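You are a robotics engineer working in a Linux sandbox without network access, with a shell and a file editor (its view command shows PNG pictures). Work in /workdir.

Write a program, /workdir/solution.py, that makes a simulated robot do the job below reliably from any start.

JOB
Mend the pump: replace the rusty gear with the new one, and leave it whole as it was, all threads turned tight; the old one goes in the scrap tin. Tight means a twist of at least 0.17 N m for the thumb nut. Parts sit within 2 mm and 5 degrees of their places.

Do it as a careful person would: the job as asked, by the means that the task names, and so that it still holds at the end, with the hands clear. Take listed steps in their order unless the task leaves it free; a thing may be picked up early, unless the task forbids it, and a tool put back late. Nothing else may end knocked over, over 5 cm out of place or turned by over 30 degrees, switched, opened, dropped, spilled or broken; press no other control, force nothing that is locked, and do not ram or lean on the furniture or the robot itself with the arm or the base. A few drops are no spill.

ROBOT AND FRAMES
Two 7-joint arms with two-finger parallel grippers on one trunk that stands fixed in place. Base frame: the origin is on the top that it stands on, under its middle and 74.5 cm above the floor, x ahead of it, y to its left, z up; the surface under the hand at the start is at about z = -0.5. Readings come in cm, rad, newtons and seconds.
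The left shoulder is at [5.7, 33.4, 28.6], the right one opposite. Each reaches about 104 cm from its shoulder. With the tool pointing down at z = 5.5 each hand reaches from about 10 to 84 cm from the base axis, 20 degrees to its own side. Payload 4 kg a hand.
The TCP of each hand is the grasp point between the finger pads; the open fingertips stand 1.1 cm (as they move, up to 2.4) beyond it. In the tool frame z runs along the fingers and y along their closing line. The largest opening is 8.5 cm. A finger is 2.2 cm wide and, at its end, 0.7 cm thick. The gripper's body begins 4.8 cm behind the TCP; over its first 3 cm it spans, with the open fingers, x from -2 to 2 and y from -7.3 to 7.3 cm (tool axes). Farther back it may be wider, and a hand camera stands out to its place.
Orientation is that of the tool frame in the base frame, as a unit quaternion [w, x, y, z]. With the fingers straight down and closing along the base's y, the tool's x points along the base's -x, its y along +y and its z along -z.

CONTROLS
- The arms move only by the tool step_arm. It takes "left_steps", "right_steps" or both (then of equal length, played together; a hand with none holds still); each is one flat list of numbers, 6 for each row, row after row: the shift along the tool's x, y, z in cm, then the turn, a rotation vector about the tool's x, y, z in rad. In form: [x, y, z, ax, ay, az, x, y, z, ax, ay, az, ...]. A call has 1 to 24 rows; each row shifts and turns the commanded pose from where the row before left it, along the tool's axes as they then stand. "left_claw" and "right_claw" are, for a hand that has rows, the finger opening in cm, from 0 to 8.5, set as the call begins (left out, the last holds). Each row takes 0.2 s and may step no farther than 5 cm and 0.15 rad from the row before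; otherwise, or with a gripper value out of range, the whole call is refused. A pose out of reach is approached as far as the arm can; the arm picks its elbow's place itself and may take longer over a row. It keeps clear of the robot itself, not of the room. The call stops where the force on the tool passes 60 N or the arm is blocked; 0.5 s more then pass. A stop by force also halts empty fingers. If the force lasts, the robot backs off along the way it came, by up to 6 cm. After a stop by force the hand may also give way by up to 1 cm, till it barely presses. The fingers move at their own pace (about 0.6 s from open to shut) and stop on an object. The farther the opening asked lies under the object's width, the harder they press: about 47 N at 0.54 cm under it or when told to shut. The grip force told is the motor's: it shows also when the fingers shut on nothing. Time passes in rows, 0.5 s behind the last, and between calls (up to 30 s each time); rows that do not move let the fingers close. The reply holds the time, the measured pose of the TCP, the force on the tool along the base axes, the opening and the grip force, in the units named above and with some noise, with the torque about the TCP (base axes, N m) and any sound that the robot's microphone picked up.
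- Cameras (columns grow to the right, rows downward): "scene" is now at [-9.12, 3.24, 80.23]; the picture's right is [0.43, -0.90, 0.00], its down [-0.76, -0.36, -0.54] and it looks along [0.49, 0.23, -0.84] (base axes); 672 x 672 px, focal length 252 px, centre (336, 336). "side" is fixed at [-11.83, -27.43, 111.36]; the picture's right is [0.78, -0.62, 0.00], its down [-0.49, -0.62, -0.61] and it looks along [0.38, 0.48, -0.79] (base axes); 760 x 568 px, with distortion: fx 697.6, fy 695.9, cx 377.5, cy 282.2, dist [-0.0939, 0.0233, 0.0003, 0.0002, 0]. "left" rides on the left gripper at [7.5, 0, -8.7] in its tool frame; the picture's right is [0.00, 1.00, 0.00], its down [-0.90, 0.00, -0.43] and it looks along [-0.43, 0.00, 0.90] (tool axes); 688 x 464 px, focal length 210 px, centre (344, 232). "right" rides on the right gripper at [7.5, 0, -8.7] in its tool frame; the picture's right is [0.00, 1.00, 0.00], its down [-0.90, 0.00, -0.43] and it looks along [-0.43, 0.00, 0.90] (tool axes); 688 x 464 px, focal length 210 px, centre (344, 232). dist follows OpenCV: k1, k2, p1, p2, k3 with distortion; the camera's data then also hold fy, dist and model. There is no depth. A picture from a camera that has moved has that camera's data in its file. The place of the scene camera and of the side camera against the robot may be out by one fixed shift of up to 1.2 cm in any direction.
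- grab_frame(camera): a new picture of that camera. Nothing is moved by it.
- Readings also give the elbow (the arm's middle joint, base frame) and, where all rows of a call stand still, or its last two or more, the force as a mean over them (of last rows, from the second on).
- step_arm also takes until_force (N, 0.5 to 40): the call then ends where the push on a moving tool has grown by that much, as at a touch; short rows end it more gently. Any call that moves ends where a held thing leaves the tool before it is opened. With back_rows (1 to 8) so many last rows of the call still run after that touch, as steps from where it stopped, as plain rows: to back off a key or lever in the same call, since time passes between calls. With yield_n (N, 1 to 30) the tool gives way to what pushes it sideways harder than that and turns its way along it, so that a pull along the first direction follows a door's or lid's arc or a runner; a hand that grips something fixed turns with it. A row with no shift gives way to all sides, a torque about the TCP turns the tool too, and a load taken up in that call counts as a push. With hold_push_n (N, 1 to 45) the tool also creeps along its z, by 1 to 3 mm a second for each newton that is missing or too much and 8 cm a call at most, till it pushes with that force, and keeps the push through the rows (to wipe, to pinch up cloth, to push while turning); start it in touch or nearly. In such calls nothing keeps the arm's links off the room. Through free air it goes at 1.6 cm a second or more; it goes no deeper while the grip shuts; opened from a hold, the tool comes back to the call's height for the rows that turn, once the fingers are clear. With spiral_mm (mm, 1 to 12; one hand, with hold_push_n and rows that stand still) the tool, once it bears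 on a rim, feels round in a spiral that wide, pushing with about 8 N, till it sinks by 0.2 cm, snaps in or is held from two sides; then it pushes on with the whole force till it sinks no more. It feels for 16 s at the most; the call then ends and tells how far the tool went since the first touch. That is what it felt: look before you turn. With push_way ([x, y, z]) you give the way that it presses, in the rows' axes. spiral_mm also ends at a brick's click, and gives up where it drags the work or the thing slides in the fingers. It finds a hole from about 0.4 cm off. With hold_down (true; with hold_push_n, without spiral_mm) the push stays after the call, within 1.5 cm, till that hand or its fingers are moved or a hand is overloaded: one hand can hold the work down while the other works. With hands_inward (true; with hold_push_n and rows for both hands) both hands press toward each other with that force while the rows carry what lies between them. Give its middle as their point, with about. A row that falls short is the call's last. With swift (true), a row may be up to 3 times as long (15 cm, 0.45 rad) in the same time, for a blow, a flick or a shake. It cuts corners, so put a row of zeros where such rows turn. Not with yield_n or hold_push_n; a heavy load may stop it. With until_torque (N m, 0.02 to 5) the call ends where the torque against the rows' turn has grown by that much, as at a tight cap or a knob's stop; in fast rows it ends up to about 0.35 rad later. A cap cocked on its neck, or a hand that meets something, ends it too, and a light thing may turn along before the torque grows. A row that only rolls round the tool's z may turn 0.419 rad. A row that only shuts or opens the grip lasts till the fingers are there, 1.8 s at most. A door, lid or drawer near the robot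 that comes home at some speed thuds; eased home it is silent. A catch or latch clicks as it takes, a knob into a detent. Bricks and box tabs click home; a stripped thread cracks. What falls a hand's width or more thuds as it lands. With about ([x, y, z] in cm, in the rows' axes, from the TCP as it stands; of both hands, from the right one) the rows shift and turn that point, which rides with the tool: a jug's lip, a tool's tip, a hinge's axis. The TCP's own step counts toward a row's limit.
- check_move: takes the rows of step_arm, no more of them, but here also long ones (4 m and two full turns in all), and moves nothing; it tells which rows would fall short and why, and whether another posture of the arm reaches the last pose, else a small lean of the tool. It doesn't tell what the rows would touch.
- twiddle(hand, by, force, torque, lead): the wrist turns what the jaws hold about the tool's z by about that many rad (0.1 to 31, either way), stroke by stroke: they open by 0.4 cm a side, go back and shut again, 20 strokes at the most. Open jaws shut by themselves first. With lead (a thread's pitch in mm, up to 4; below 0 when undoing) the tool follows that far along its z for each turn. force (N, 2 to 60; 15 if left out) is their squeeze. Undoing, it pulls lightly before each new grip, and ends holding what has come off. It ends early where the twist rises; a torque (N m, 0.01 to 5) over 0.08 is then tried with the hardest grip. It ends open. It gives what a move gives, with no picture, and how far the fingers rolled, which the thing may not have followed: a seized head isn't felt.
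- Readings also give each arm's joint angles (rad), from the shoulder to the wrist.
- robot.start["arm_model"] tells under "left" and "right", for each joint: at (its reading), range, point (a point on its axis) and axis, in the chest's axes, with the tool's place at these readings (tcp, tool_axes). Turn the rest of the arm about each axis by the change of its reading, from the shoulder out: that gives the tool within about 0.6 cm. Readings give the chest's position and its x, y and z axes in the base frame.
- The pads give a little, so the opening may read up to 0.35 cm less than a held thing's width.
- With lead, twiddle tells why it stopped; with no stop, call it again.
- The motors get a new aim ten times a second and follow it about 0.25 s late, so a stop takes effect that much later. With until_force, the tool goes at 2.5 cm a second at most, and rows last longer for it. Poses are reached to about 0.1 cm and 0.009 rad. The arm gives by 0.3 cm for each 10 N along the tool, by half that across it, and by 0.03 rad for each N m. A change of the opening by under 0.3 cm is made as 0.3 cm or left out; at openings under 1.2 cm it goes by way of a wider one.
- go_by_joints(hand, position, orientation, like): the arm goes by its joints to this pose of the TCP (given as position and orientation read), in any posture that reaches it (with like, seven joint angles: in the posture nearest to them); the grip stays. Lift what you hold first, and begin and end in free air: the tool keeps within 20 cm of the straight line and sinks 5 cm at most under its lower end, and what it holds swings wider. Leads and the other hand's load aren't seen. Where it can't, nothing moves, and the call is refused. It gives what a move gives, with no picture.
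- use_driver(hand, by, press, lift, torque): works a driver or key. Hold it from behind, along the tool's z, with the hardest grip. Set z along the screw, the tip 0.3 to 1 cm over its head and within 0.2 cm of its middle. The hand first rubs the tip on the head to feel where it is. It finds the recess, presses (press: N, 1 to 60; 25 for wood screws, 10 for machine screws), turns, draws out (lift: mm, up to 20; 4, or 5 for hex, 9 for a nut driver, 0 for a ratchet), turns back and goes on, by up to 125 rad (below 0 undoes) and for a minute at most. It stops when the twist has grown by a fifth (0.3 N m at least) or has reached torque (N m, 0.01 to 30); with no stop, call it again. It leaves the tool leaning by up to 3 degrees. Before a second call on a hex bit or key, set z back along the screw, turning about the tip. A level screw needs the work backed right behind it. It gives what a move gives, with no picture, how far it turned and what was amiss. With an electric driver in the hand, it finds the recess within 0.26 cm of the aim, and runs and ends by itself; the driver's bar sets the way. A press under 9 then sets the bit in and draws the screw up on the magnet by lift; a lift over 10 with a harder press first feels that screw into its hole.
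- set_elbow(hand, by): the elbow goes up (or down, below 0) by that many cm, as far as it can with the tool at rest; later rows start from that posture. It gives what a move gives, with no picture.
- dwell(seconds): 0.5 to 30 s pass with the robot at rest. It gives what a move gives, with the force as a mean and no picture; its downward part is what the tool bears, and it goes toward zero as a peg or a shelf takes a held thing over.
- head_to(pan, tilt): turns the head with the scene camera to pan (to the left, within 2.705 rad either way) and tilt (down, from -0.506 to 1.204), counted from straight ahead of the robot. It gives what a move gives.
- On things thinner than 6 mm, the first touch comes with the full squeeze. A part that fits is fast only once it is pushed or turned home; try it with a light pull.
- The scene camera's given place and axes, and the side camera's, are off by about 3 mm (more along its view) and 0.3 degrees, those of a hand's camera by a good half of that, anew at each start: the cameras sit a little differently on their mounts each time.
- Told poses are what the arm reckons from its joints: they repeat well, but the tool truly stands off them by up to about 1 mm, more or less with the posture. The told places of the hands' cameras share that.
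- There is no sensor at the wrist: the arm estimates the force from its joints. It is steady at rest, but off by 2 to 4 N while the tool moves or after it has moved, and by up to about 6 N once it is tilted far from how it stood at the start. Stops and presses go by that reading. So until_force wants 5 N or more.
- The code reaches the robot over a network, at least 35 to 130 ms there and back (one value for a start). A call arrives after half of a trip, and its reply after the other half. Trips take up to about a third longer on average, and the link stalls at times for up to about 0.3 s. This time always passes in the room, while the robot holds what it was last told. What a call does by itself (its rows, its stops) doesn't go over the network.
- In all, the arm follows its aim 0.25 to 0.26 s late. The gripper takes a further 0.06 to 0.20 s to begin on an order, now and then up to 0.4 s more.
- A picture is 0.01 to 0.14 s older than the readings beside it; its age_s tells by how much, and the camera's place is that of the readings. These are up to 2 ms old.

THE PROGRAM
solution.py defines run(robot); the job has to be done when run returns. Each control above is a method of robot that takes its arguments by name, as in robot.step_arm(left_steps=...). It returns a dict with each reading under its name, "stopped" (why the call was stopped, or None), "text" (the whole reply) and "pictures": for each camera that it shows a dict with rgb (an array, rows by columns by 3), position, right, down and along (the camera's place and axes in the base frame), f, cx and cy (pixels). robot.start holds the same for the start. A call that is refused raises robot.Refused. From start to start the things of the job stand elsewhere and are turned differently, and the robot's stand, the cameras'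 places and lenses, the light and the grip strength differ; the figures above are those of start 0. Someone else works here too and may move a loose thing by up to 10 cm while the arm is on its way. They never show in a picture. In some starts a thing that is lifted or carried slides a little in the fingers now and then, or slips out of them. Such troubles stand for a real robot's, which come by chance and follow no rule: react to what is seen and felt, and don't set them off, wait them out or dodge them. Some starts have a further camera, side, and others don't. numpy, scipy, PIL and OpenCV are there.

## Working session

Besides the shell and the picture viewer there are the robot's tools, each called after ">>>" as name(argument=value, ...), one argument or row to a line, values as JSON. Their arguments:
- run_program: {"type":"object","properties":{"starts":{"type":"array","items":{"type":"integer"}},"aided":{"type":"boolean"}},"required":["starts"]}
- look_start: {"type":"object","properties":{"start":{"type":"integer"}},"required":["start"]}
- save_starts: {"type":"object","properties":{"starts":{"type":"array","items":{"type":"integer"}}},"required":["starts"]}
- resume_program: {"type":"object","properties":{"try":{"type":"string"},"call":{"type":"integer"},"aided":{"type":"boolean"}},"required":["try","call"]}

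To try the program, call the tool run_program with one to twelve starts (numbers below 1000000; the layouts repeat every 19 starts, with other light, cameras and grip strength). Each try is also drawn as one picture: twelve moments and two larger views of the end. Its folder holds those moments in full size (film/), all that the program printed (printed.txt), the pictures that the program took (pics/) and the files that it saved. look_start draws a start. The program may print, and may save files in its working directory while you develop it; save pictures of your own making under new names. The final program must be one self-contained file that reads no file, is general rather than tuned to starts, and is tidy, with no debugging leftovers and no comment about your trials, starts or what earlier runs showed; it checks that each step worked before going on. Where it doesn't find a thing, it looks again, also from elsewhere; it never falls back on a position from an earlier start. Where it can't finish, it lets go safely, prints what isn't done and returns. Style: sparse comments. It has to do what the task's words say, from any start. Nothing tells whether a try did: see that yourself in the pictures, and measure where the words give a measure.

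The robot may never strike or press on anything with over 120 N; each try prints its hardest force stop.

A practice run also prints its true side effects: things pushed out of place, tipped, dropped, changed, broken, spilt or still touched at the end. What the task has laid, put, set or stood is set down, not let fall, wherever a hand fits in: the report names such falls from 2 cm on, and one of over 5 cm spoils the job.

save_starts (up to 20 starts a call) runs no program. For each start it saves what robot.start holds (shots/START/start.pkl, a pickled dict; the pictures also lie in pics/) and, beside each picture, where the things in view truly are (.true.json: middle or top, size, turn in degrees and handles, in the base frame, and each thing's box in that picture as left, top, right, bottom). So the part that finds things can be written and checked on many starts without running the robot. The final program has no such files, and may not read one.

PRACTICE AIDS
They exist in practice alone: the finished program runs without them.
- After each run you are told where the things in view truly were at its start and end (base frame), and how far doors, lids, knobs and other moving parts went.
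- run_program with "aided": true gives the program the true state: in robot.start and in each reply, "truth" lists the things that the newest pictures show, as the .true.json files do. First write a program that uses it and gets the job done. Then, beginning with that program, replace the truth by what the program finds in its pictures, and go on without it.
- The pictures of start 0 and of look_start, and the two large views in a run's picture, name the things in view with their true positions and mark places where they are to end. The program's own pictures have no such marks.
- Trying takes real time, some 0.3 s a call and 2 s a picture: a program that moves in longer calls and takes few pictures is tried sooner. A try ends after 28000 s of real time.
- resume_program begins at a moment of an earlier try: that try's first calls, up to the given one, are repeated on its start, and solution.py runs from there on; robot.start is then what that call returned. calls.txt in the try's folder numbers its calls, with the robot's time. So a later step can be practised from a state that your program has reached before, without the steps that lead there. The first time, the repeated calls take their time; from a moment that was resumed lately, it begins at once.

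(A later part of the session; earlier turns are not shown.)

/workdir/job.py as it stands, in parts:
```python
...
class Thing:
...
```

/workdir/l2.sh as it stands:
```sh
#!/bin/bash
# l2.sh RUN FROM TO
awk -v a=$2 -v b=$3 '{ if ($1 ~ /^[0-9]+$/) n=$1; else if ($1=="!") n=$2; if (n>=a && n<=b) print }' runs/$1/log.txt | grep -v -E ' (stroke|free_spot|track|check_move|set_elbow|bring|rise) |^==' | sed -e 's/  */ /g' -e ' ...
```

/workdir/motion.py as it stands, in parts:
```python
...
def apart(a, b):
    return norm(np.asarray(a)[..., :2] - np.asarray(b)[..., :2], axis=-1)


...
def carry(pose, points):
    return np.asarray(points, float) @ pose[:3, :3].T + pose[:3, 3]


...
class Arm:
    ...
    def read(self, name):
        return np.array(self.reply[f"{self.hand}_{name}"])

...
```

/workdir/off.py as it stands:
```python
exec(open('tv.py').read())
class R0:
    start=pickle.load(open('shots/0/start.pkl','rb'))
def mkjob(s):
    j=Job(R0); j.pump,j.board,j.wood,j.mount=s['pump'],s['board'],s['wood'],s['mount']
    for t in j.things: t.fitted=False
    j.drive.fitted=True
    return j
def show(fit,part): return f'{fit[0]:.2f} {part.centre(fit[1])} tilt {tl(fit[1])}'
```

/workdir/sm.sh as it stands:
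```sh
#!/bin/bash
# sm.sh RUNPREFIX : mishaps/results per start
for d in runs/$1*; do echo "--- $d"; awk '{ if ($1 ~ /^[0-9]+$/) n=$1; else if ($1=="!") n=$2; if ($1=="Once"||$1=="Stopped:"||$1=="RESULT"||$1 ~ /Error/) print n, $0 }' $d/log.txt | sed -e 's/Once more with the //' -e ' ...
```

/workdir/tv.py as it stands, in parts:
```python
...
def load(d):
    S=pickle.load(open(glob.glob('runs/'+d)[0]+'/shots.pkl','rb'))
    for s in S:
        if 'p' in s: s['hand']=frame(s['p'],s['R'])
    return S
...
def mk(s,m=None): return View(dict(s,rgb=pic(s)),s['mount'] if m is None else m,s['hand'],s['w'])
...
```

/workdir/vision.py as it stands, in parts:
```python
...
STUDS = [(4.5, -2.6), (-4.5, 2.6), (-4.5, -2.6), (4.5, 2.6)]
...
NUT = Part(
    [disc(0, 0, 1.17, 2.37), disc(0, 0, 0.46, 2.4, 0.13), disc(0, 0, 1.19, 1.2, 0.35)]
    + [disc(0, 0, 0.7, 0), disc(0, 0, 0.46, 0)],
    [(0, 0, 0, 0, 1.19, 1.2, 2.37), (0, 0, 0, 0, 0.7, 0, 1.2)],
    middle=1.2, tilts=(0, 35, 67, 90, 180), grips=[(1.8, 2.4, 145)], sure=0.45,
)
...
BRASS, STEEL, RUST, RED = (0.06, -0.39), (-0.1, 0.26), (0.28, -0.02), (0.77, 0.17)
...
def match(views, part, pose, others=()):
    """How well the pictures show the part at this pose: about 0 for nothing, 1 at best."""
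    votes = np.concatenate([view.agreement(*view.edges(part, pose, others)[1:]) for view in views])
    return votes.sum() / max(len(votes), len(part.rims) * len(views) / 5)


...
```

>>> run_program(
  starts=[15,1,2,4,6,7,8,9,3,11,14,17],
  aided=true,
)

```text
start 15: the program ran to its end; ended at 2582 s after 1444 calls; force stops 0; side effects: none; picture: runs/024_start15/film.png
truly, at the start (base frame, cm): drive gear middle [23.6, -9.0, 4.7], turned -84.0 degrees; new gear middle [33.6, -12.6, 3.4], turned 11.0 degrees; pump cover middle [23.8, -10.8, 5.4], turned -84.0 degrees; thumb nut middle [20.8, -6.6, 6.3], turned -84.0 degrees; thumb nut middle [25.9, -6.0, 6.5], turned -136.0 degrees; thumb nut middle [21.7, -15.5, 6.5], turned 114.0 degrees; thumb nut middle [26.9, -15.0, 6.3], turned -84.0 degrees; rusty gear middle [24.0, -12.6, 3.9], turned -69.0 degrees; pump scrap top [22.8, 12.8, 1.5], turned -84.0 degrees; leaflet middle [49.9, -8.0, 12.9], turned -83.0 degrees; scrap tin middle [22.8, 12.8, 2.6], turned -84.0 degrees; pump body middle [23.8, -10.8, 3.8], turned -84.0 degrees; pump board middle [24.3, -10.7, 0.9], turned -84.0 degrees
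truly, at the end (base frame, cm): drive gear middle [23.7, -9.0, 4.7], turned -82.0 degrees; new gear middle [24.1, -12.7, 3.9], turned -40.0 degrees; pump cover middle [29.3, -33.8, 2.2], turned -84.0 degrees; thumb nut middle [34.0, -5.9, 2.3], turned 175.0 degrees; thumb nut middle [34.2, 1.4, 2.3], turned 7.0 degrees; thumb nut middle [34.3, -19.9, 2.3], turned 12.0 degrees; thumb nut middle [22.1, 0.3, 2.3], turned 172.0 degrees; rusty gear middle [24.8, 12.7, 3.8], turned 64.0 degrees; pump scrap top [22.0, 12.7, 1.5], turned -82.0 degrees; pump body middle [23.9, -10.8, 3.8], turned -84.0 degrees; pump board middle [24.3, -10.7, 0.9], turned -84.0 degrees; leaflet middle [49.9, -8.0, 12.9], turned -83.0 degrees; scrap tin middle [22.0, 12.7, 2.6], turned -82.0 degrees
1444 calls 2582.3 s 3756 real; 6 mishaps; sag 15 26 (1, 810) done

start 1: the program ran to its end; ended at 1854 s after 1078 calls; force stops 0; side effects: none; picture: runs/024_start1/film.png
truly, at the start (base frame, cm): drive gear middle [33.0, 17.8, 4.8], turned -90.0 degrees; new gear middle [43.4, 2.3, 3.6], turned -55.0 degrees; pump cover middle [33.0, 16.0, 5.6], turned -90.0 degrees; thumb nut middle [30.4, 20.6, 6.4], turned -90.0 degrees; thumb nut middle [35.6, 20.5, 6.4], turned -90.0 degrees; thumb nut middle [30.4, 11.6, 6.4], turned 5.0 degrees; thumb nut middle [35.6, 11.5, 6.4], turned -90.0 degrees; rusty gear middle [33.0, 14.2, 4.1], turned -75.0 degrees; pump scrap top [34.6, 39.5, 1.6], turned -90.0 degrees; pump body middle [33.0, 16.0, 4.0], turned -90.0 degrees; scrap tin middle [34.6, 39.5, 2.7], turned -90.0 degrees; leaflet middle [59.3, 15.4, 13.0], turned -90.0 degrees; pump board middle [33.5, 16.0, 1.1], turned -90.0 degrees
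truly, at the end (base frame, cm): drive gear middle [33.0, 17.9, 4.8], turned -89.0 degrees; new gear middle [33.0, 14.3, 4.1], turned 165.0 degrees; pump cover middle [34.7, -9.4, 2.4], turned -90.0 degrees; thumb nut middle [23.9, 17.2, 2.4], turned 170.0 degrees; thumb nut middle [44.0, 11.7, 2.4], turned 141.0 degrees; thumb nut middle [28.4, 3.6, 2.4], turned -109.0 degrees; thumb nut middle [43.9, 18.1, 2.4], turned 147.0 degrees; rusty gear middle [34.8, 39.1, 3.9], turned -165.0 degrees; pump scrap top [34.6, 39.5, 1.6], turned -90.0 degrees; pump body middle [33.0, 16.1, 4.0], turned -90.0 degrees; pump board middle [33.5, 16.0, 1.1], turned -90.0 degrees; scrap tin middle [34.6, 39.5, 2.7], turned -90.0 degrees; leaflet middle [59.3, 15.4, 13.0], turned -90.0 degrees
1078 calls 1854.4 s 3068 real; 4 mishaps; sag 23 17 (-6, 1014) done

start 2: the program ran to its end; ended at 1767 s after 1073 calls; force stops 0; side effects: none; picture: runs/024_start2/film.png
truly, at the start (base frame, cm): drive gear middle [28.1, 25.0, 4.8], turned -78.0 degrees; new gear middle [35.3, 14.5, 3.5], turned -41.0 degrees; pump cover middle [28.4, 23.2, 5.5], turned -78.0 degrees; thumb nut middle [24.9, 27.1, 6.4], turned -78.0 degrees; thumb nut middle [30.0, 28.2, 6.4], turned -78.0 degrees; thumb nut middle [26.8, 18.3, 6.5], turned -16.0 degrees; thumb nut middle [31.9, 19.4, 6.5], turned -93.0 degrees; rusty gear middle [28.8, 21.4, 4.0], turned -63.0 degrees; pump scrap top [25.0, 46.5, 1.6], turned -78.0 degrees; leaflet middle [54.0, 28.2, 13.0], turned -78.0 degrees; scrap tin middle [25.0, 46.5, 2.7], turned -78.0 degrees; pump body middle [28.4, 23.2, 3.9], turned -78.0 degrees; pump board middle [28.9, 23.3, 1.0], turned -78.0 degrees
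truly, at the end (base frame, cm): drive gear middle [28.0, 25.0, 4.8], turned -78.0 degrees; new gear middle [28.7, 21.5, 4.0], turned -63.0 degrees; pump cover middle [32.8, -2.1, 2.3], turned -78.0 degrees; thumb nut middle [20.2, 15.3, 2.4], turned 171.0 degrees; thumb nut middle [39.5, 20.7, 2.4], turned 163.0 degrees; thumb nut middle [26.5, 9.9, 2.4], turned 103.0 degrees; thumb nut middle [42.9, 9.1, 2.4], turned -104.0 degrees; rusty gear middle [25.2, 46.1, 3.8], turned -147.0 degrees; pump scrap top [25.0, 46.5, 1.6], turned -78.0 degrees; pump body middle [28.4, 23.2, 3.9], turned -79.0 degrees; pump board middle [28.9, 23.3, 1.0], turned -78.0 degrees; scrap tin middle [25.0, 46.5, 2.7], turned -78.0 degrees; leaflet middle [54.0, 28.2, 13.0], turned -78.0 degrees
1073 calls 1767.3 s 2782 real; 5 mishaps; sag 21 13 (-11, 1016) done

start 4: the program ran to its end; ended at 1967 s after 996 calls; force stops 0; side effects: none; picture: runs/024_start4/film.png
truly, at the start (base frame, cm): drive gear middle [39.2, -14.5, 4.8], turned -36.0 degrees; new gear middle [55.6, -30.1, 3.5], turned -88.0 degrees; pump cover middle [40.6, -15.6, 5.5], turned -36.0 degrees; thumb nut middle [35.5, -15.0, 6.6], turned -48.0 degrees; thumb nut middle [38.5, -10.8, 6.5], turned -11.0 degrees; thumb nut middle [42.7, -20.3, 6.4], turned -36.0 degrees; thumb nut middle [45.8, -16.1, 6.4], turned 155.0 degrees; rusty gear middle [42.1, -16.6, 4.0], turned -21.0 degrees; pump scrap top [22.5, -0.5, 1.6], turned -36.0 degrees; leaflet middle [56.0, 5.4, 12.9], turned -36.0 degrees; pump body middle [40.6, -15.6, 3.9], turned -36.0 degrees; pump board middle [40.9, -15.2, 1.0], turned -36.0 degrees; scrap tin middle [22.5, -0.5, 2.7], turned -36.0 degrees
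truly, at the end (base frame, cm): drive gear middle [39.1, -14.5, 4.8], turned -36.0 degrees; new gear middle [55.6, -30.1, 3.5], turned -88.0 degrees; pump cover middle [64.6, -25.1, 2.3], turned -36.0 degrees; thumb nut middle [30.6, -9.9, 2.4], turned -150.0 degrees; thumb nut middle [43.0, -4.4, 2.4], turned 111.0 degrees; thumb nut middle [48.2, -27.0, 2.4], turned -47.0 degrees; thumb nut middle [50.6, -10.0, 2.4], turned 170.0 degrees; rusty gear middle [42.4, -16.9, 4.7], turned -86.0 degrees; pump scrap top [22.5, -0.5, 1.6], turned -36.0 degrees; pump body middle [40.6, -15.6, 3.9], turned -36.0 degrees; pump board middle [40.9, -15.2, 1.0], turned -36.0 degrees; leaflet middle [56.0, 5.4, 12.9], turned -36.0 degrees; scrap tin middle [22.5, -0.5, 2.7], turned -36.0 degrees
996 calls 1966.6 s 3344 real; 12 mishaps; sag 16 18 (5, 996) done

start 6: the program ran to its end; ended at 1946 s after 1120 calls; force stops 0; side effects: none; picture: runs/024_start6/film.png
truly, at the start (base frame, cm): drive gear middle [34.2, 11.7, 4.7], turned -120.0 degrees; new gear middle [24.6, -5.8, 3.4], turned -111.0 degrees; pump cover middle [33.3, 10.2, 5.4], turned -120.0 degrees; thumb nut middle [33.4, 15.4, 6.3], turned 42.0 degrees; thumb nut middle [37.9, 12.7, 6.4], turned 75.0 degrees; thumb nut middle [28.8, 7.6, 6.4], turned 172.0 degrees; thumb nut middle [33.3, 5.0, 6.2], turned -120.0 degrees; rusty gear middle [32.4, 8.6, 3.9], turned -105.0 degrees; pump scrap top [46.5, 29.7, 1.5], turned -120.0 degrees; leaflet middle [55.4, -4.6, 12.8], turned -120.0 degrees; pump body middle [33.3, 10.2, 3.8], turned -120.0 degrees; pump board middle [33.8, 9.9, 0.9], turned -120.0 degrees; scrap tin middle [46.5, 29.7, 2.6], turned -120.0 degrees
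truly, at the end (base frame, cm): drive gear middle [34.3, 11.7, 4.7], turned -120.0 degrees; new gear middle [32.4, 8.6, 3.9], turned 135.0 degrees; pump cover middle [34.5, -6.9, 2.2], turned -120.0 degrees; thumb nut middle [37.3, 21.4, 2.3], turned 49.0 degrees; thumb nut middle [45.0, 9.2, 2.3], turned -169.0 degrees; thumb nut middle [24.0, 1.7, 2.3], turned 178.0 degrees; thumb nut middle [41.1, 1.6, 2.3], turned 117.0 degrees; rusty gear middle [46.7, 30.4, 3.8], turned 138.0 degrees; pump scrap top [46.5, 29.7, 1.5], turned -120.0 degrees; pump body middle [33.4, 10.2, 3.8], turned -120.0 degrees; pump board middle [33.8, 9.9, 0.9], turned -120.0 degrees; scrap tin middle [46.5, 29.7, 2.6], turned -120.0 degrees; leaflet middle [55.4, -4.6, 12.8], turned -120.0 degrees
1120 calls 1946.3 s 3111 real; 3 mishaps; sag 14 13 (10, 634) done

start 7: the program ran to its end; ended at 2225 s after 1281 calls; force stops 0; side effects: none; picture: runs/024_start7/film.png
truly, at the start (base frame, cm): drive gear middle [48.2, -4.5, 4.1], turned -13.0 degrees; new gear middle [66.5, 2.8, 2.9], turned 89.0 degrees; pump cover middle [50.0, -4.9, 4.9], turned -13.0 degrees; thumb nut middle [45.0, -6.4, 5.7], turned -13.0 degrees; thumb nut middle [46.2, -1.3, 5.7], turned -13.0 degrees; thumb nut middle [53.8, -8.4, 5.7], turned -13.0 degrees; thumb nut middle [54.9, -3.3, 5.9], turned 167.0 degrees; rusty gear middle [51.7, -5.3, 3.4], turned 2.0 degrees; pump scrap top [27.4, 1.9, 0.9], turned -13.0 degrees; leaflet middle [55.8, 20.4, 12.3], turned -13.0 degrees; pump body middle [50.0, -4.9, 3.3], turned -13.0 degrees; pump board middle [50.1, -4.4, 0.4], turned -13.0 degrees; scrap tin middle [27.4, 1.9, 2.0], turned -13.0 degrees
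truly, at the end (base frame, cm): drive gear middle [48.3, -4.4, 4.1], turned -11.0 degrees; new gear middle [51.8, -5.2, 3.4], turned -58.0 degrees; pump cover middle [64.5, -15.1, 1.7], turned -13.0 degrees; thumb nut middle [42.9, -14.0, 1.7], turned -130.0 degrees; thumb nut middle [47.3, 6.5, 1.7], turned -117.0 degrees; thumb nut middle [55.6, -19.6, 1.7], turned -147.0 degrees; thumb nut middle [56.6, 3.6, 1.7], turned -68.0 degrees; rusty gear middle [27.5, 1.9, 3.3], turned -91.0 degrees; pump scrap top [27.4, 1.9, 0.9], turned -13.0 degrees; pump body middle [50.0, -4.8, 3.3], turned -13.0 degrees; pump board middle [50.1, -4.4, 0.4], turned -13.0 degrees; leaflet middle [55.8, 20.4, 12.3], turned -13.0 degrees; scrap tin middle [27.4, 1.9, 2.0], turned -13.0 degrees
1281 calls 2225.4 s 3492 real; 5 mishaps; sag 20 21 (14, 1281) done

start 8: the program ran to its end; ended at 2620 s after 1492 calls; force stops 0; side effects: none; picture: runs/024_start8/film.png
truly, at the start (base frame, cm): drive gear middle [34.1, 8.8, 4.6], turned -125.0 degrees; new gear middle [24.0, -13.6, 3.3], turned -69.0 degrees; pump cover middle [33.1, 7.3, 5.3], turned -125.0 degrees; thumb nut middle [33.6, 12.5, 6.3], turned 149.0 degrees; thumb nut middle [37.8, 9.5, 6.3], turned -170.0 degrees; thumb nut middle [28.4, 5.1, 6.2], turned -125.0 degrees; thumb nut middle [32.6, 2.1, 6.3], turned -26.0 degrees; rusty gear middle [32.0, 5.8, 3.8], turned -110.0 degrees; pump scrap top [47.9, 25.6, 1.4], turned -125.0 degrees; leaflet middle [54.3, -7.7, 12.7], turned -125.0 degrees; pump body middle [33.1, 7.3, 3.7], turned -125.0 degrees; scrap tin middle [47.9, 25.6, 2.5], turned -125.0 degrees; pump board middle [33.5, 7.0, 0.8], turned -125.0 degrees
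truly, at the end (base frame, cm): drive gear middle [20.4, 36.0, 1.2], turned 135.0 degrees; new gear middle [32.1, 5.8, 3.8], turned 70.0 degrees; pump cover middle [19.5, -2.3, 2.1], turned -126.0 degrees; thumb nut middle [38.2, 18.0, 2.2], turned 38.0 degrees; thumb nut middle [44.5, 5.4, 2.2], turned -53.0 degrees; thumb nut middle [38.8, -2.9, 2.2], turned 109.0 degrees; thumb nut middle [33.6, -7.7, 2.2], turned -28.0 degrees; rusty gear middle [48.3, 25.6, 3.7], turned -42.0 degrees; pump scrap top [47.9, 25.6, 1.4], turned -125.0 degrees; pump body middle [33.0, 7.3, 3.7], turned -125.0 degrees; pump board middle [33.5, 7.0, 0.8], turned -125.0 degrees; leaflet middle [54.3, -7.7, 12.7], turned -125.0 degrees; scrap tin middle [47.9, 25.6, 2.5], turned -125.0 degrees
1492 calls 2620.2 s 4067 real; 6 mishaps; sag 20 20 (10, 1309) done

start 9: the program ran to its end; ended at 1921 s after 1121 calls; force stops 0; side effects: none; picture: runs/024_start9/film.png
truly, at the start (base frame, cm): drive gear middle [45.1, 4.2, 4.6], turned -167.0 degrees; new gear middle [34.8, -1.1, 3.4], turned 23.0 degrees; pump cover middle [43.4, 3.7, 5.4], turned -167.0 degrees; thumb nut middle [47.2, 7.3, 6.4], turned -66.0 degrees; thumb nut middle [48.4, 2.3, 6.4], turned -176.0 degrees; thumb nut middle [38.4, 5.2, 6.2], turned -167.0 degrees; thumb nut middle [39.6, 0.2, 6.4], turned -118.0 degrees; rusty gear middle [41.6, 3.3, 3.9], turned -152.0 degrees; pump scrap top [66.6, 7.7, 1.4], turned -167.0 degrees; leaflet middle [47.2, -22.2, 12.8], turned -167.0 degrees; pump body middle [43.4, 3.7, 3.8], turned -167.0 degrees; pump board middle [43.5, 3.2, 0.9], turned -167.0 degrees; scrap tin middle [66.6, 7.7, 2.5], turned -167.0 degrees
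truly, at the end (base frame, cm): drive gear middle [45.2, 4.1, 4.6], turned -165.0 degrees; new gear middle [41.7, 3.2, 3.9], turned 179.0 degrees; pump cover middle [26.2, 5.9, 2.2], turned -167.0 degrees; thumb nut middle [45.8, 15.0, 2.2], turned 64.0 degrees; thumb nut middle [50.4, -5.2, 2.2], turned -176.0 degrees; thumb nut middle [36.0, 12.5, 2.2], turned 95.0 degrees; thumb nut middle [41.0, -7.6, 2.2], turned -111.0 degrees; rusty gear middle [67.3, 5.5, 3.8], turned 10.0 degrees; pump scrap top [67.1, 8.2, 1.4], turned -168.0 degrees; pump body middle [43.4, 3.7, 3.8], turned -167.0 degrees; pump board middle [43.5, 3.2, 0.9], turned -167.0 degrees; scrap tin middle [67.1, 8.2, 2.5], turned -168.0 degrees; leaflet middle [47.2, -22.2, 12.8], turned -167.0 degrees
1121 calls 1921.4 s 3100 real; 4 mishaps; sag 23 18 (14, 1121) done

start 3: the program ran to its end; ended at 1631 s after 1195 calls; force stops 0; side effects: none; picture: runs/024_start3/film.png
truly, at the start (base frame, cm): drive gear middle [32.4, 22.5, 4.9], turned -82.0 degrees; new gear middle [45.3, 16.4, 3.7], turned 145.0 degrees; pump cover middle [32.7, 20.7, 5.7], turned -82.0 degrees; thumb nut middle [29.4, 24.8, 6.5], turned -82.0 degrees; thumb nut middle [34.6, 25.6, 6.6], turned 94.0 degrees; thumb nut middle [30.7, 15.9, 6.6], turned 79.0 degrees; thumb nut middle [35.9, 16.7, 6.7], turned 143.0 degrees; rusty gear middle [32.9, 19.0, 4.2], turned -67.0 degrees; pump scrap top [30.8, 44.2, 1.7], turned -82.0 degrees; pump body middle [32.7, 20.7, 4.1], turned -82.0 degrees; scrap tin middle [30.8, 44.2, 2.8], turned -82.0 degrees; pump board middle [33.2, 20.8, 1.2], turned -82.0 degrees; leaflet middle [58.4, 25.8, 13.1], turned -81.0 degrees
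truly, at the end (base frame, cm): drive gear middle [32.4, 22.5, 4.9], turned -82.0 degrees; new gear middle [45.3, 16.4, 3.7], turned 145.0 degrees; pump cover middle [32.7, 20.7, 5.7], turned -82.0 degrees; thumb nut middle [18.8, 52.8, 2.5], turned -69.0 degrees; thumb nut middle [34.6, 25.6, 6.6], turned 127.0 degrees; thumb nut middle [30.7, 15.9, 6.6], turned 79.0 degrees; thumb nut middle [35.9, 16.6, 6.7], turned 143.0 degrees; rusty gear middle [32.9, 18.9, 4.2], turned -67.0 degrees; pump scrap top [30.8, 44.2, 1.7], turned -82.0 degrees; pump body middle [32.6, 20.7, 4.1], turned -82.0 degrees; pump board middle [33.2, 20.8, 1.2], turned -82.0 degrees; leaflet middle [58.4, 25.8, 13.1], turned -81.0 degrees; scrap tin middle [30.8, 44.2, 2.8], turned -82.0 degrees
1195 calls 1631.3 s 1931 real; 20 mishaps; sag 19 30 (-7, 538) done

start 11: the program ran to its end; ended at 1204 s after 880 calls; force stops 0; side effects: none; picture: runs/024_start11/film.png
truly, at the start (base frame, cm): drive gear middle [39.1, 18.9, 5.0], turned -105.0 degrees; new gear middle [38.1, -4.9, 3.8], turned 76.0 degrees; pump cover middle [38.7, 17.1, 5.8], turned -105.0 degrees; thumb nut middle [37.3, 22.1, 6.6], turned -105.0 degrees; thumb nut middle [42.3, 20.8, 6.9], turned -112.0 degrees; thumb nut middle [35.0, 13.4, 6.6], turned -105.0 degrees; thumb nut middle [40.0, 12.1, 6.7], turned -124.0 degrees; rusty gear middle [38.2, 15.4, 4.3], turned -90.0 degrees; pump scrap top [46.1, 39.5, 1.8], turned -105.0 degrees; pump body middle [38.7, 17.1, 4.2], turned -105.0 degrees; pump board middle [39.1, 17.0, 1.3], turned -105.0 degrees; leaflet middle [63.8, 10.6, 13.2], turned -105.0 degrees; scrap tin middle [46.1, 39.5, 2.9], turned -105.0 degrees
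truly, at the end (base frame, cm): drive gear middle [39.1, 18.8, 5.0], turned -105.0 degrees; new gear middle [38.0, -5.1, 3.8], turned 76.0 degrees; pump cover middle [38.7, 17.1, 5.8], turned -105.0 degrees; thumb nut middle [37.3, 22.1, 6.6], turned -105.0 degrees; thumb nut middle [52.2, 19.7, 2.6], turned -32.0 degrees; thumb nut middle [35.0, 13.4, 6.6], turned -105.0 degrees; thumb nut middle [40.0, 12.1, 6.7], turned -124.0 degrees; rusty gear middle [38.2, 15.4, 4.3], turned -90.0 degrees; pump scrap top [46.0, 40.1, 1.8], turned -103.0 degrees; scrap tin middle [46.0, 40.1, 2.9], turned -103.0 degrees; pump body middle [38.7, 17.1, 4.2], turned -105.0 degrees; leaflet middle [63.8, 10.6, 13.2], turned -105.0 degrees; pump board middle [39.1, 17.0, 1.3], turned -105.0 degrees
880 calls 1204.1 s 1288 real; 18 mishaps; sag 19 27 (-16, 879) done

start 14: the program ran to its end; ended at 1346 s after 1258 calls; force stops 0; side effects: none; picture: runs/024_start14/film.png
truly, at the start (base frame, cm): drive gear middle [28.7, 20.8, 4.4], turned -91.0 degrees; new gear middle [26.4, 5.4, 3.1], turned 65.0 degrees; pump cover middle [28.7, 19.0, 5.1], turned -91.0 degrees; thumb nut middle [26.1, 23.5, 6.1], turned -141.0 degrees; thumb nut middle [31.3, 23.5, 6.2], turned 63.0 degrees; thumb nut middle [26.0, 14.5, 6.0], turned -91.0 degrees; thumb nut middle [31.2, 14.5, 6.1], turned -114.0 degrees; rusty gear middle [28.6, 17.2, 3.6], turned -76.0 degrees; pump scrap top [30.5, 42.5, 1.2], turned -91.0 degrees; leaflet middle [54.5, 12.4, 12.6], turned -90.0 degrees; pump body middle [28.7, 19.0, 3.5], turned -91.0 degrees; pump board middle [29.2, 19.0, 0.6], turned -91.0 degrees; scrap tin middle [30.5, 42.5, 2.3], turned -91.0 degrees
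truly, at the end (base frame, cm): drive gear middle [28.6, 20.8, 4.4], turned -91.0 degrees; new gear middle [26.4, 5.4, 3.1], turned 65.0 degrees; pump cover middle [28.6, 19.0, 5.1], turned -91.0 degrees; thumb nut middle [26.1, 23.6, 6.1], turned -141.0 degrees; thumb nut middle [13.8, 24.9, 0.4], turned 37.0 degrees; thumb nut middle [25.9, 14.6, 6.0], turned -90.0 degrees; thumb nut middle [31.1, 14.5, 6.1], turned -160.0 degrees; rusty gear middle [28.6, 17.3, 3.6], turned -76.0 degrees; pump scrap top [31.2, 44.2, 1.2], turned -93.0 degrees; pump body middle [28.6, 19.0, 3.5], turned -91.0 degrees; pump board middle [29.2, 19.0, 0.6], turned -91.0 degrees; scrap tin middle [31.2, 44.2, 2.3], turned -93.0 degrees; leaflet middle [54.5, 12.4, 12.6], turned -90.0 degrees
1258 calls 1346.3 s 1655 real; 24 mishaps; sag 16 18 (-4, 629) done

start 17: the program ran to its end; ended at 1108 s after 775 calls; force stops 0; side effects: none; picture: runs/024_start17/film.png
truly, at the start (base frame, cm): drive gear middle [32.5, 7.8, 4.3], turned -130.0 degrees; new gear middle [19.9, -7.3, 3.0], turned 70.0 degrees; pump cover middle [31.4, 6.4, 5.0], turned -130.0 degrees; thumb nut middle [32.2, 11.6, 5.9], turned -130.0 degrees; thumb nut middle [36.2, 8.3, 6.0], turned -174.0 degrees; thumb nut middle [26.5, 4.6, 5.9], turned -130.0 degrees; thumb nut middle [30.5, 1.3, 6.0], turned -89.0 degrees; rusty gear middle [30.2, 5.1, 3.5], turned -115.0 degrees; pump scrap top [47.5, 23.6, 1.1], turned -130.0 degrees; leaflet middle [51.4, -10.1, 12.5], turned -130.0 degrees; pump body middle [31.4, 6.4, 3.4], turned -130.0 degrees; pump board middle [31.8, 6.1, 0.5], turned -130.0 degrees; scrap tin middle [47.5, 23.6, 2.2], turned -130.0 degrees
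truly, at the end (base frame, cm): drive gear middle [32.5, 7.8, 4.3], turned -129.0 degrees; new gear middle [20.0, 0.1, 2.8], turned 30.0 degrees; pump cover middle [31.3, 6.4, 5.0], turned -129.0 degrees; thumb nut middle [32.2, 11.6, 5.9], turned -92.0 degrees; thumb nut middle [28.5, 2.7, 5.9], turned -117.0 degrees; thumb nut middle [26.5, 4.6, 5.9], turned -129.0 degrees; thumb nut middle [30.5, 1.3, 6.0], turned -90.0 degrees; rusty gear middle [30.2, 5.0, 3.5], turned -114.0 degrees; pump scrap top [47.5, 23.6, 1.1], turned -130.0 degrees; pump body middle [31.3, 6.4, 3.4], turned -129.0 degrees; pump board middle [31.8, 6.1, 0.5], turned -130.0 degrees; leaflet middle [51.4, -10.1, 12.5], turned -130.0 degrees; scrap tin middle [47.5, 23.6, 2.2], turned -130.0 degrees
775 calls 1108.1 s 1246 real; 5 mishaps; sag 15 17 (11, 368) done
```

```bash
cd /workdir; cat > s2.sh <<'E'
./sm.sh $1 100 | sed -E -e 's/(new gear|rusty gear|thumb nut|cover): //;s/RESULT //;s/dropped (.)[a-z ]* at [^]]*\]/\1drop/;s/the (new gear|rusty gear|thumb nut) ?//;s/the hand met something/met/;s/is no longer where it was/gone/;s/the fingers //;s/[][()]//g' | grep -v ' held ' | tr '\n' ';' | sed 's/---/\n/g'
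E
bash s2.sh 024
```

```text
 runs/024_start1;572x rdrop 2. , 0.2, 3.8, 38;655x rdrop -0.6, 2.5, 5.6, 0;717x scrapped;768x ndrop 1.9, 0.1, 3.9, 25;819x ndrop  1.6, -0. , 3.8, 54;2x 860 met.;924x regrip.;958x ndrop  7.5, -8. , 2. , 90;1012x needs a fresh grip.;1076x fitted;
 runs/024_start11;140x tdrop -4.5, 2.6, 6. , 0;183x tdrop 1.3, 7.6, 1.2, 0;2x 233 met.;284x tdrop -10.1, 0.8, 1.1, 69;332x met.;372x regrip.;404x tdrop  0.1, -12.4, 1.2, 90;438x missed .;500x regrip.;534x tdrop 1.7, 7.4, 1.2, 180;596x something is in the way.;606x regrip.;10x 659 met.;877x FAIL too many mishaps with ;
 runs/024_start14;164x tdrop -4.4, 2.7, 5.8, 0;218x tdrop -16.3, 0.3, 1.1, 90;265x out of reach.;5x 290 met.;431x out of reach.;2x 476 regrip.;556x tdrop -7.2, -1.1, 1.1, 90;625x met.;642x regrip.;678x tdrop -4. , 7.2, 1. , 69;733x regrip.;764x tdrop  -5.7, -14.8, -0.5, 70;6x 810 met.;6x 1046 no pose for the hand is in reach.;1256x FAIL too many mishaps with ;
 runs/024_start15;239x slipped out.;587x rdrop 2.2, 0.3, 3.9, 51;655x regrip.;687x rdrop 2.2, 0.5, 3.9, 91;2x 749 regrip.;1008x rdrop -23.9, -1.6, 2.6, 90;1155x scrapped;1207x ndrop 2. , 0.2, 3.8, 61;1264x regrip.;1297x ndrop  2. , -0. , 3.8, 58;1354x regrip.;1442x fitted;
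 runs/024_start17;155x tdrop -4.5, 2.5, 5.9, 0;201x tdrop -12.8, 2.7, 1.2, 90;269x regrip.;301x tdrop -3.1, 6.2, 1.1, 69;371x regrip.;400x tdrop 2.2, 8.9, 1.1, 69;2x 438 met.;499x regrip.;531x tdrop 4.7, 0.1, 5.2, 90;773x FAIL is nowhere to be seen;
 runs/024_start2;552x rdrop 1.4, 1.1, 4.6, 2;598x rdrop -8.1, 11.1, 2.3, 30;655x regrip.;715x scrapped;772x ndrop 2. , 0.2, 3.8, 37;818x ndrop  1.6, -0.1, 3.6, 62;872x regrip.;905x ndrop 1.3, 0.5, 3.5, 79;938x missed .;976x met.;1014x needs a fresh grip.;1071x fitted;
 runs/024_start3;163x tdrop -4.5, -2.7, 6. , 0;204x tdrop -10.7, -0. , 1.2, 69;272x regrip.;305x tdrop -3.8, -5.8, 1.1, 72;355x regrip.;386x tdrop 2.4, 0.2, 6.7, 0;420x tdrop -11.2, 7.6, 1.2, 90;3x 479 regrip.;613x tdrop -7.5, -3.2, 1.2, 0;651x tdrop -3.3, -6.8, 1.2, 180;699x met.;2x 738 regrip.;818x tdrop -33.7, -9.1, 1.2, 90;3x 893 met.;966x out of reach.;8x 992 met.;1192x FAIL too many mishaps with ;
 runs/024_start4;512x rdrop 2.2, 0.5, 3.6, 78;556x slipped out.;2x 755 met.;2x 792 missed .;2x 849 met.;893x out of reach.;4x 920 met.;993x FAIL too many mishaps with ;
 runs/024_start6;544x rdrop  2. , -1.1, 4.7, 0;590x rdrop 2.2, 0.5, 3.9, 90;637x regrip.;695x scrapped;797x ndrop  2. , -0.1, 3.7, 10;845x ndrop  1.8, -0.3, 4. , 41;903x regrip.;934x ndrop 1.5, 0.8, 3.9, 84;1058x needs a fresh grip.;1118x fitted;
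 runs/024_start7;552x rdrop  3.1, -0.5, 4.6, 0;598x rdrop  5.2, -17.7, 0.2, 127;679x missed .;743x regrip.;896x rdrop -25. , 0.6, 2.7, 0;945x scrapped;994x ndrop  2. , -0.3, 3.9, 22;1045x ndrop  1.3, -0.2, 3.5, 76;1106x regrip.;1138x ndrop  1.3, -0.1, 3.5, 77;1182x met.;1222x needs a fresh grip.;1279x fitted;
 runs/024_start8;549x rdrop  1.9, -0.1, 3.8, 52;607x regrip.;695x rdrop -12.1, -30.7, 0.6, 90;2x 977 regrip.;1114x rdrop -20.3, 2.1, 2.7, 0;1170x scrapped;1222x ndrop 1.6, 0.1, 3.8, 47;1265x met.;1306x regrip.;1337x ndrop  1.3, -0. , 3.6, 66;1397x regrip.;1429x ndrop -0.5, -0.6, 4.6, 0;1490x fitted;
 runs/024_start9;537x rdrop 2. , 0.2, 3.8, 38;600x regrip.;628x rdrop  1.1, -0.3, 3.8, 71;685x something is in the way.;700x regrip.;737x rdrop -25.8, -0.8, 2.5, 90;866x scrapped;918x ndrop 1.6, 0. , 3.7, 9;963x ndrop 2. , 0.4, 3.5, 79;1021x regrip.;1054x ndrop  4.6, -0.1, 5.5, 31;1119x fitted;
```

```bash
cd /workdir && ./l2.sh 024_start11 560 725 110 | grep -v recognise; python tv.py 024_start11 590 700
```

```text
567 find -> <[45.43 13.58 3.75] yaw 1.4 tilt 180.0> 
 true [([37.3, 22.1, 6.6], -104.0, 0), ([45.4, 13.6, 2.6], -80.0, 180), ([35.0, 13.4, 6.6], -104.0, 0), ([40.1
568 choose -> [<[45.64 12.57 4.09] yaw -78.0 tilt 145.0> 2.40] 
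583 take_up -> None hold <[-0.65 0. 0.87] yaw -81.3 tilt 35.0> slid False
 true [([37.3, 22.1, 6.6], -104.0, 0), ([45.4, 13.5, 2.6], -80.0, 180), ([35.0, 13.4, 6.6], -104.0, 0), ([40.1
585 check_hold [] -> V hold <[-0.65 0. 0.87] yaw -81.3 tilt 35.0> slid False
587 check_hold [] -> V hold <[-0.65 0. 0.87] yaw -81.3 tilt 35.0> slid False
588 choose -> [<[46.05 2.42 3.51] yaw 30.0 tilt 120.0> 2.40] 
 ! 595 row 4: touch
 ! 596 row 4: touch
596 lower -> 0.84 d [0.12 0.06] z 2.92 F [-0.1 1.9 1.4] Tz -0.53 w 2.41 j [ 0.6 0.77 -2.44]
thumb nut: something is in the way.
598 check_hold [] -> V hold <[-0.65 0. 0.87] yaw -81.3 tilt 35.0> slid False
600 check_hold [] -> V hold <[-0.65 0. 0.87] yaw -81.3 tilt 35.0> slid False
601 choose -> [<[50.99 18.51 3.51] yaw 60.0 tilt 120.0> 2.40] 
 ! 606 row 11: touch
606 lower -> 0.08 d [-0.16 0.01] z 2.16 F [0.3 0.3 0.5] Tz -0.29 w 2.41 j [ 0.46 0.7 -2.51]
thumb nut: regrip.
623 candidates -> [[52.35 20.03 2.63] [47.28 28.33 2.63] [47.43 25.97 2.63]] 
647 find -> <[47.28 28.31 2.51] yaw -1.2 tilt 180.0> 
 true [([37.3, 22.1, 6.6], -105.0, 0), ([52.2, 19.7, 2.6], -32.0, 90), ([35.0, 13.4, 6.6], -105.0, 0), ([40.0,
648 choose -> [<[48.02 29.03 2.85] yaw 44.3 tilt 145.0> 2.40] 
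 ! 659 row 9: touch
thumb nut: the hand met something.
673 find -> <[47.3 28.31 2.45] yaw 0.2 tilt 180.0> 
 true [([37.3, 22.1, 6.6], -105.0, 0), ([52.2, 19.7, 2.6], -32.0, 90), ([35.0, 13.4, 6.6], -105.0, 0), ([40.0,
674 choose -> [<[47.7 27.36 2.78] yaw -67.4 tilt 145.0> 2.40] 
 ! 685 row 9: touch
thumb nut: the hand met something.
699 find -> <[47.29 28.33 2.47] yaw -0.1 tilt 180.0> 
 true [([37.3, 22.1, 6.6], -105.0, 0), ([52.2, 19.7, 2.6], -32.0, 90), ([35.0, 13.4, 6.6], -105.0, 0), ([40.0,
700 choose -> [<[47.16 29.35 2.81] yaw 97.5 tilt 145.0> 2.40] 
 ! 710 row 9: touch
thumb nut: the hand met something.
723 find -> <[47.28 28.31 2.45] yaw 0.4 tilt 180.0> 
 true [([37.3, 22.1, 6.6], -105.0, 0), ([52.2, 19.7, 2.6], -32.0, 90), ([35.0, 13.4, 6.6], -105.0, 0), ([40.0,
724 choose -> [<[48.17 29.49 2.49] yaw -126.8 tilt 125.0> 2.40] 
```

View /tmp/a.png

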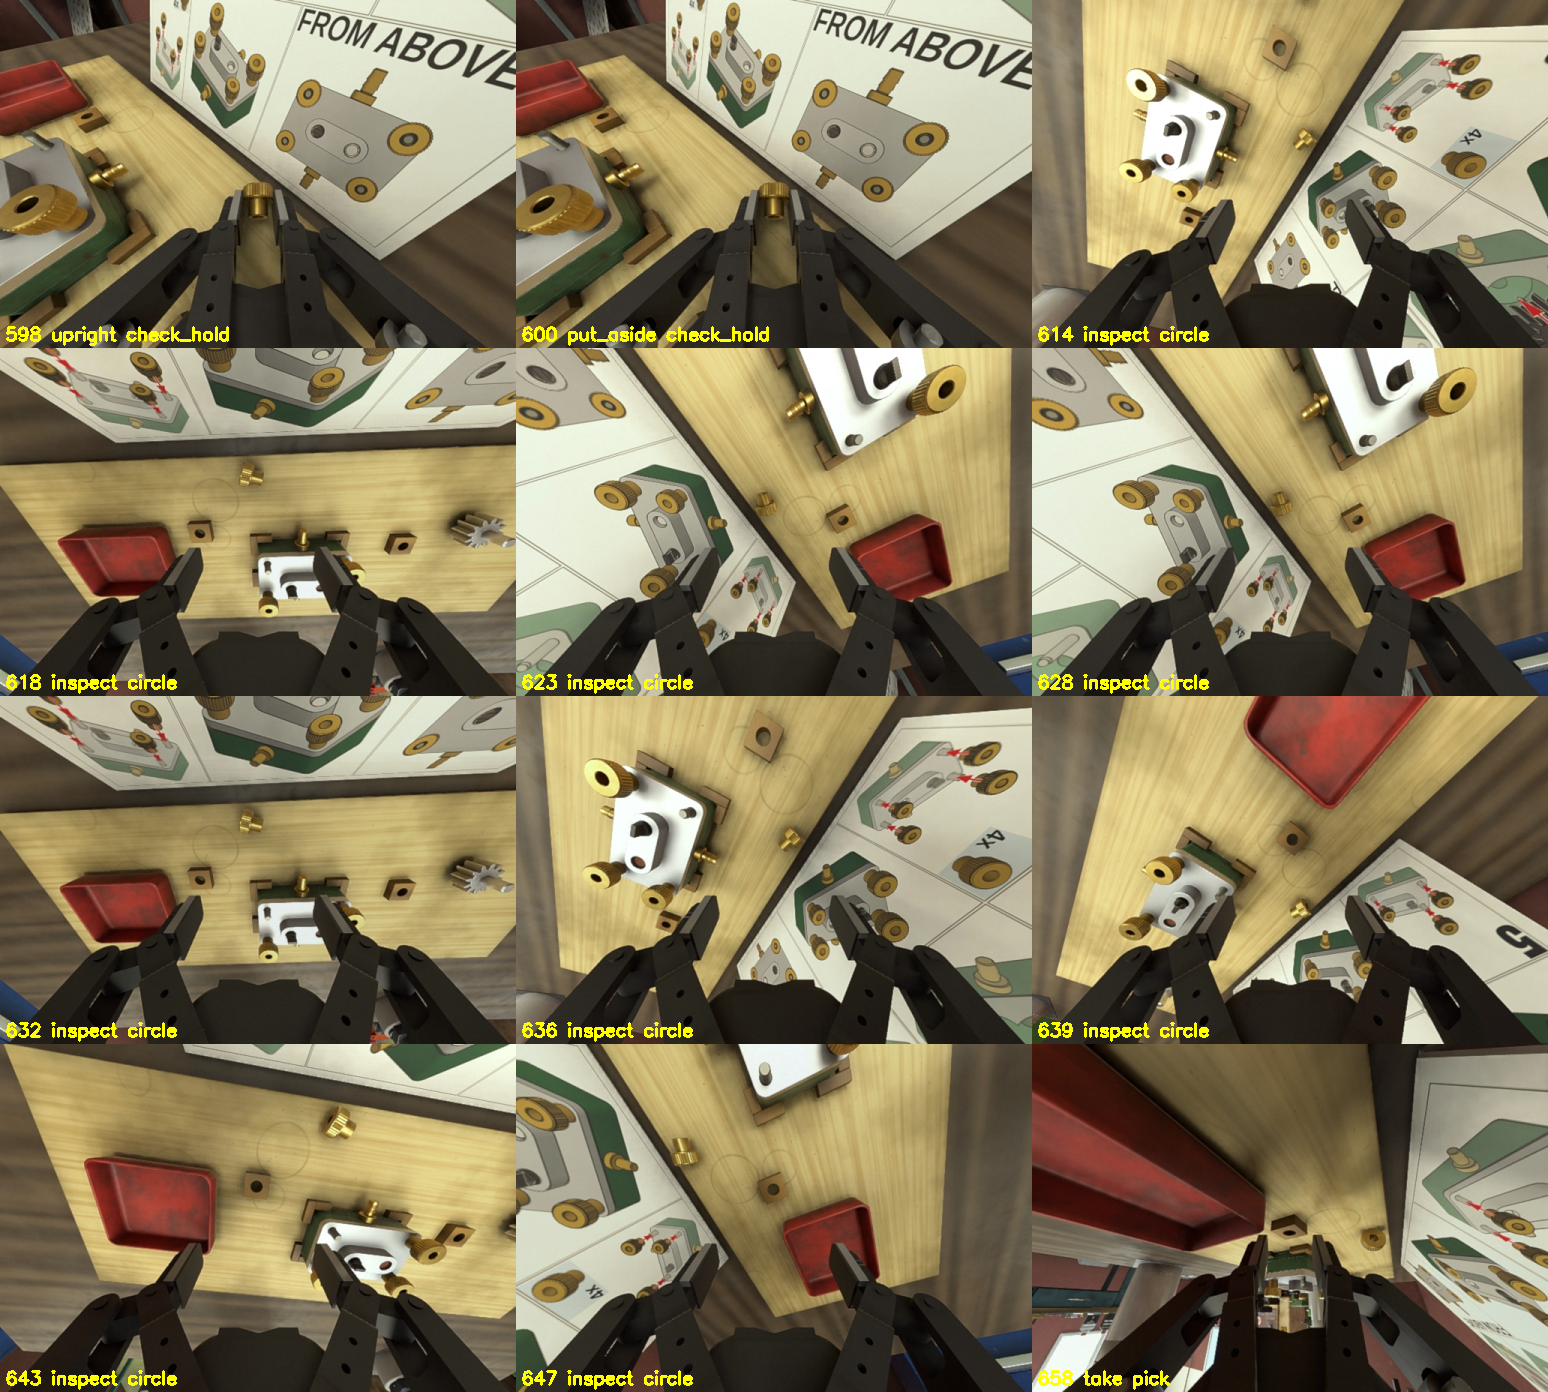

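```bash
cd /workdir && r() { ./l2.sh $1 $2 $3 400 | grep -E 'recognise|candid' | sed -E 's/\[thumb nut \[V V V\] (\[[^]]*\]).*\]\] ->/\1/' | cut -c1-110; }; r 024_start11 540 675; echo; r 024_start17 531 640
cat > nb.py <<'E'
import sys; ARGS=sys.argv[1:]; sys.argv=['x']
import os; os.environ['OMP_NUM_THREADS']='1'; os.environ['OPENBLAS_NUM_THREADS']='1'
exec(open('/workdir/off.py').read())
import re, multiprocessing as mp
cv2.setNumThreads(1)
if not os.path.exists('/tmp/nb.pkl'):
    C=[]
    for d in ['runs/024_start%d'%k for k in (3,11,14,17)]+sorted(glob.glob('runs/021*')):
        if 'recognise [thumb' not in open(d+'/log.txt').read(): continue
        S=load(d[5:]); seen=[]
        for l in open(d+'/log.txt'):
            m=re.match(r'(\d+) t\d+ recognise \[thumb nut \[V V V\] \[([^]]*)\]',l)
            if not m: continue
            n,spot=int(m[1]),np.array(m[2].split(),float)
            G=[s for s in S if s['call']<=n][-3:]
            T=[t for s in G[::-1] for t in s['truth'] if t['name']=='thumb nut']
            st=carry(G[0]['pump'],[(x,y,0) for x,y in STUDS])
            fit=[any(apart(t['centre'],p)<.4 for t in T) for p in st]
            T=[t for t in T if apart(st,t['centre']).min()>.4]
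            t=min(T,key=lambda t:round(apart(t['centre'],spot))) if T else dict(centre=[0,0,0],tilt=0)
            key=np.r_[t['centre'],t['tilt']/10,spot[:2]]
            if any(norm(key-k)<1.5 for k in seen): continue
            seen.append(key); C.append((d[5:],n,spot,G,t,fit))
    pickle.dump(C,open('/tmp/nb.pkl','wb'))
C=pickle.load(open('/tmp/nb.pkl','rb'))
def prep(c):
    d,n,spot,G,t,fit=c
    j=mkjob(G[-1]); V=[mk(s) for s in G]; j.circle=lambda *a:V; j.cover.fitted=True
    for k,f in zip(j.nuts,fit): k.fitted=f
    return j,V,Thing('thumb nut',NUT,BRASS,fitted=False)
E
python - <<'E'
exec(open('/workdir/nb.py').read())
print(len(C), sum(apart(c[2],c[4]['centre'])<2 for c in C))
E
```

```text
555 recognise [41.77 14.49 12.54] [0 <[40.04 12.15 5.48] yaw -15.4 tilt 0.0>] 
555 recognise [41.77 14.49 12.54] [0 <[40.05 13.78 3.01] yaw 0.4 tilt 38.3>] 
555 candidates -> [[45.49 13.55 2.63] [37.01 26.62 2.63] [37.56 2.96 2.63]] 
567 recognise [45.49 13.55 2.63] [0.76 <[45.43 13.58 3.75] yaw 1.4 tilt 180.0>] 
623 recognise [51.65 19.93 2.72] [0.41 <[51.56 18.7 2.62] yaw 146.8 tilt 89.9>] 
623 recognise [51.65 19.93 2.72] [0.43 <[51.56 18.69 2.63] yaw 147.3 tilt 89.6>] 
623 candidates -> [[52.35 20.03 2.63] [47.28 28.33 2.63] [47.43 25.97 2.63]] 
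636 recognise [52.35 20.03 2.63] [0.44 <[51.57 18.69 2.6 ] yaw 147.1 tilt 89.3>] 
636 recognise [52.35 20.03 2.63] [0.44 <[51.57 18.68 2.61] yaw 147.4 tilt 89.6>] 
647 recognise [47.28 28.33 2.63] [0.60 <[47.28 28.31 2.51] yaw -1.2 tilt 180.0>] 
673 recognise [47.28 28.31 1.31] [0.61 <[47.3 28.31 2.45] yaw 0.2 tilt 180.0>] 

552 recognise [29.98 2.78 11.86] [0 <[30.48 1.34 4.77] yaw -2.3 tilt 0.0>] 
552 recognise [29.98 2.78 11.86] [0.07 <[27.75 1.52 -0.7 ] yaw 75.6 tilt 38.1>] 
552 candidates -> [[35.03 15.13 1.89] [24.46 -5.96 1.89] [22. -6.2 1.89]] 
563 recognise [35.03 15.13 1.89] [0 <[34.36 13.45 -0.09] yaw -178.9 tilt 34.0>] 
563 recognise [35.03 15.13 1.89] [0 <[34.57 13.4 -0.48] yaw -164.5 tilt 35.0>] 
574 recognise [24.46 -5.96 1.89] [0 <[24.39 -5.94 1.72] yaw 0.9 tilt 180.0>] 
574 recognise [24.46 -5.96 1.89] [0 <[24.39 -5.94 1.7 ] yaw 0.6 tilt 180.0>] 
585 recognise [22. -6.2 1.89] [0 <[23.07 -5.87 0.81] yaw 93.2 tilt 27.4>] 
585 recognise [22. -6.2 1.89] [0 <[22.86 -5.6 0.41] yaw 102.8 tilt 33.1>] 
597 candidates -> [[21.2 -1.66 1.89] [20.74 1.31 1.89] [22.98 0.11 1.89]] 
608 recognise [21.2 -1.66 1.89] [0 <[20.63 -0.87 1.51] yaw -90.3 tilt 32.6>] 
608 recognise [21.2 -1.66 1.89] [0 <[20.64 -0.86 1.51] yaw -89.9 tilt 32.6>] 
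620 recognise [20.74 1.31 1.89] [0 <[21.19 0.01 1.37] yaw -0.4 tilt 0.0>] 
620 recognise [20.74 1.31 1.89] [0 <[21.92 -0.48 2.07] yaw -91.2 tilt 27.9>] 
631 recognise [22.98 0.11 1.89] [0 <[22.07 -0.14 0.52] yaw -89.4 tilt 21.4>] 
631 recognise [22.98 0.11 1.89] [0 <[21.06 -1.09 0.36] yaw 152.5 tilt 37.3>] 
108 54
```

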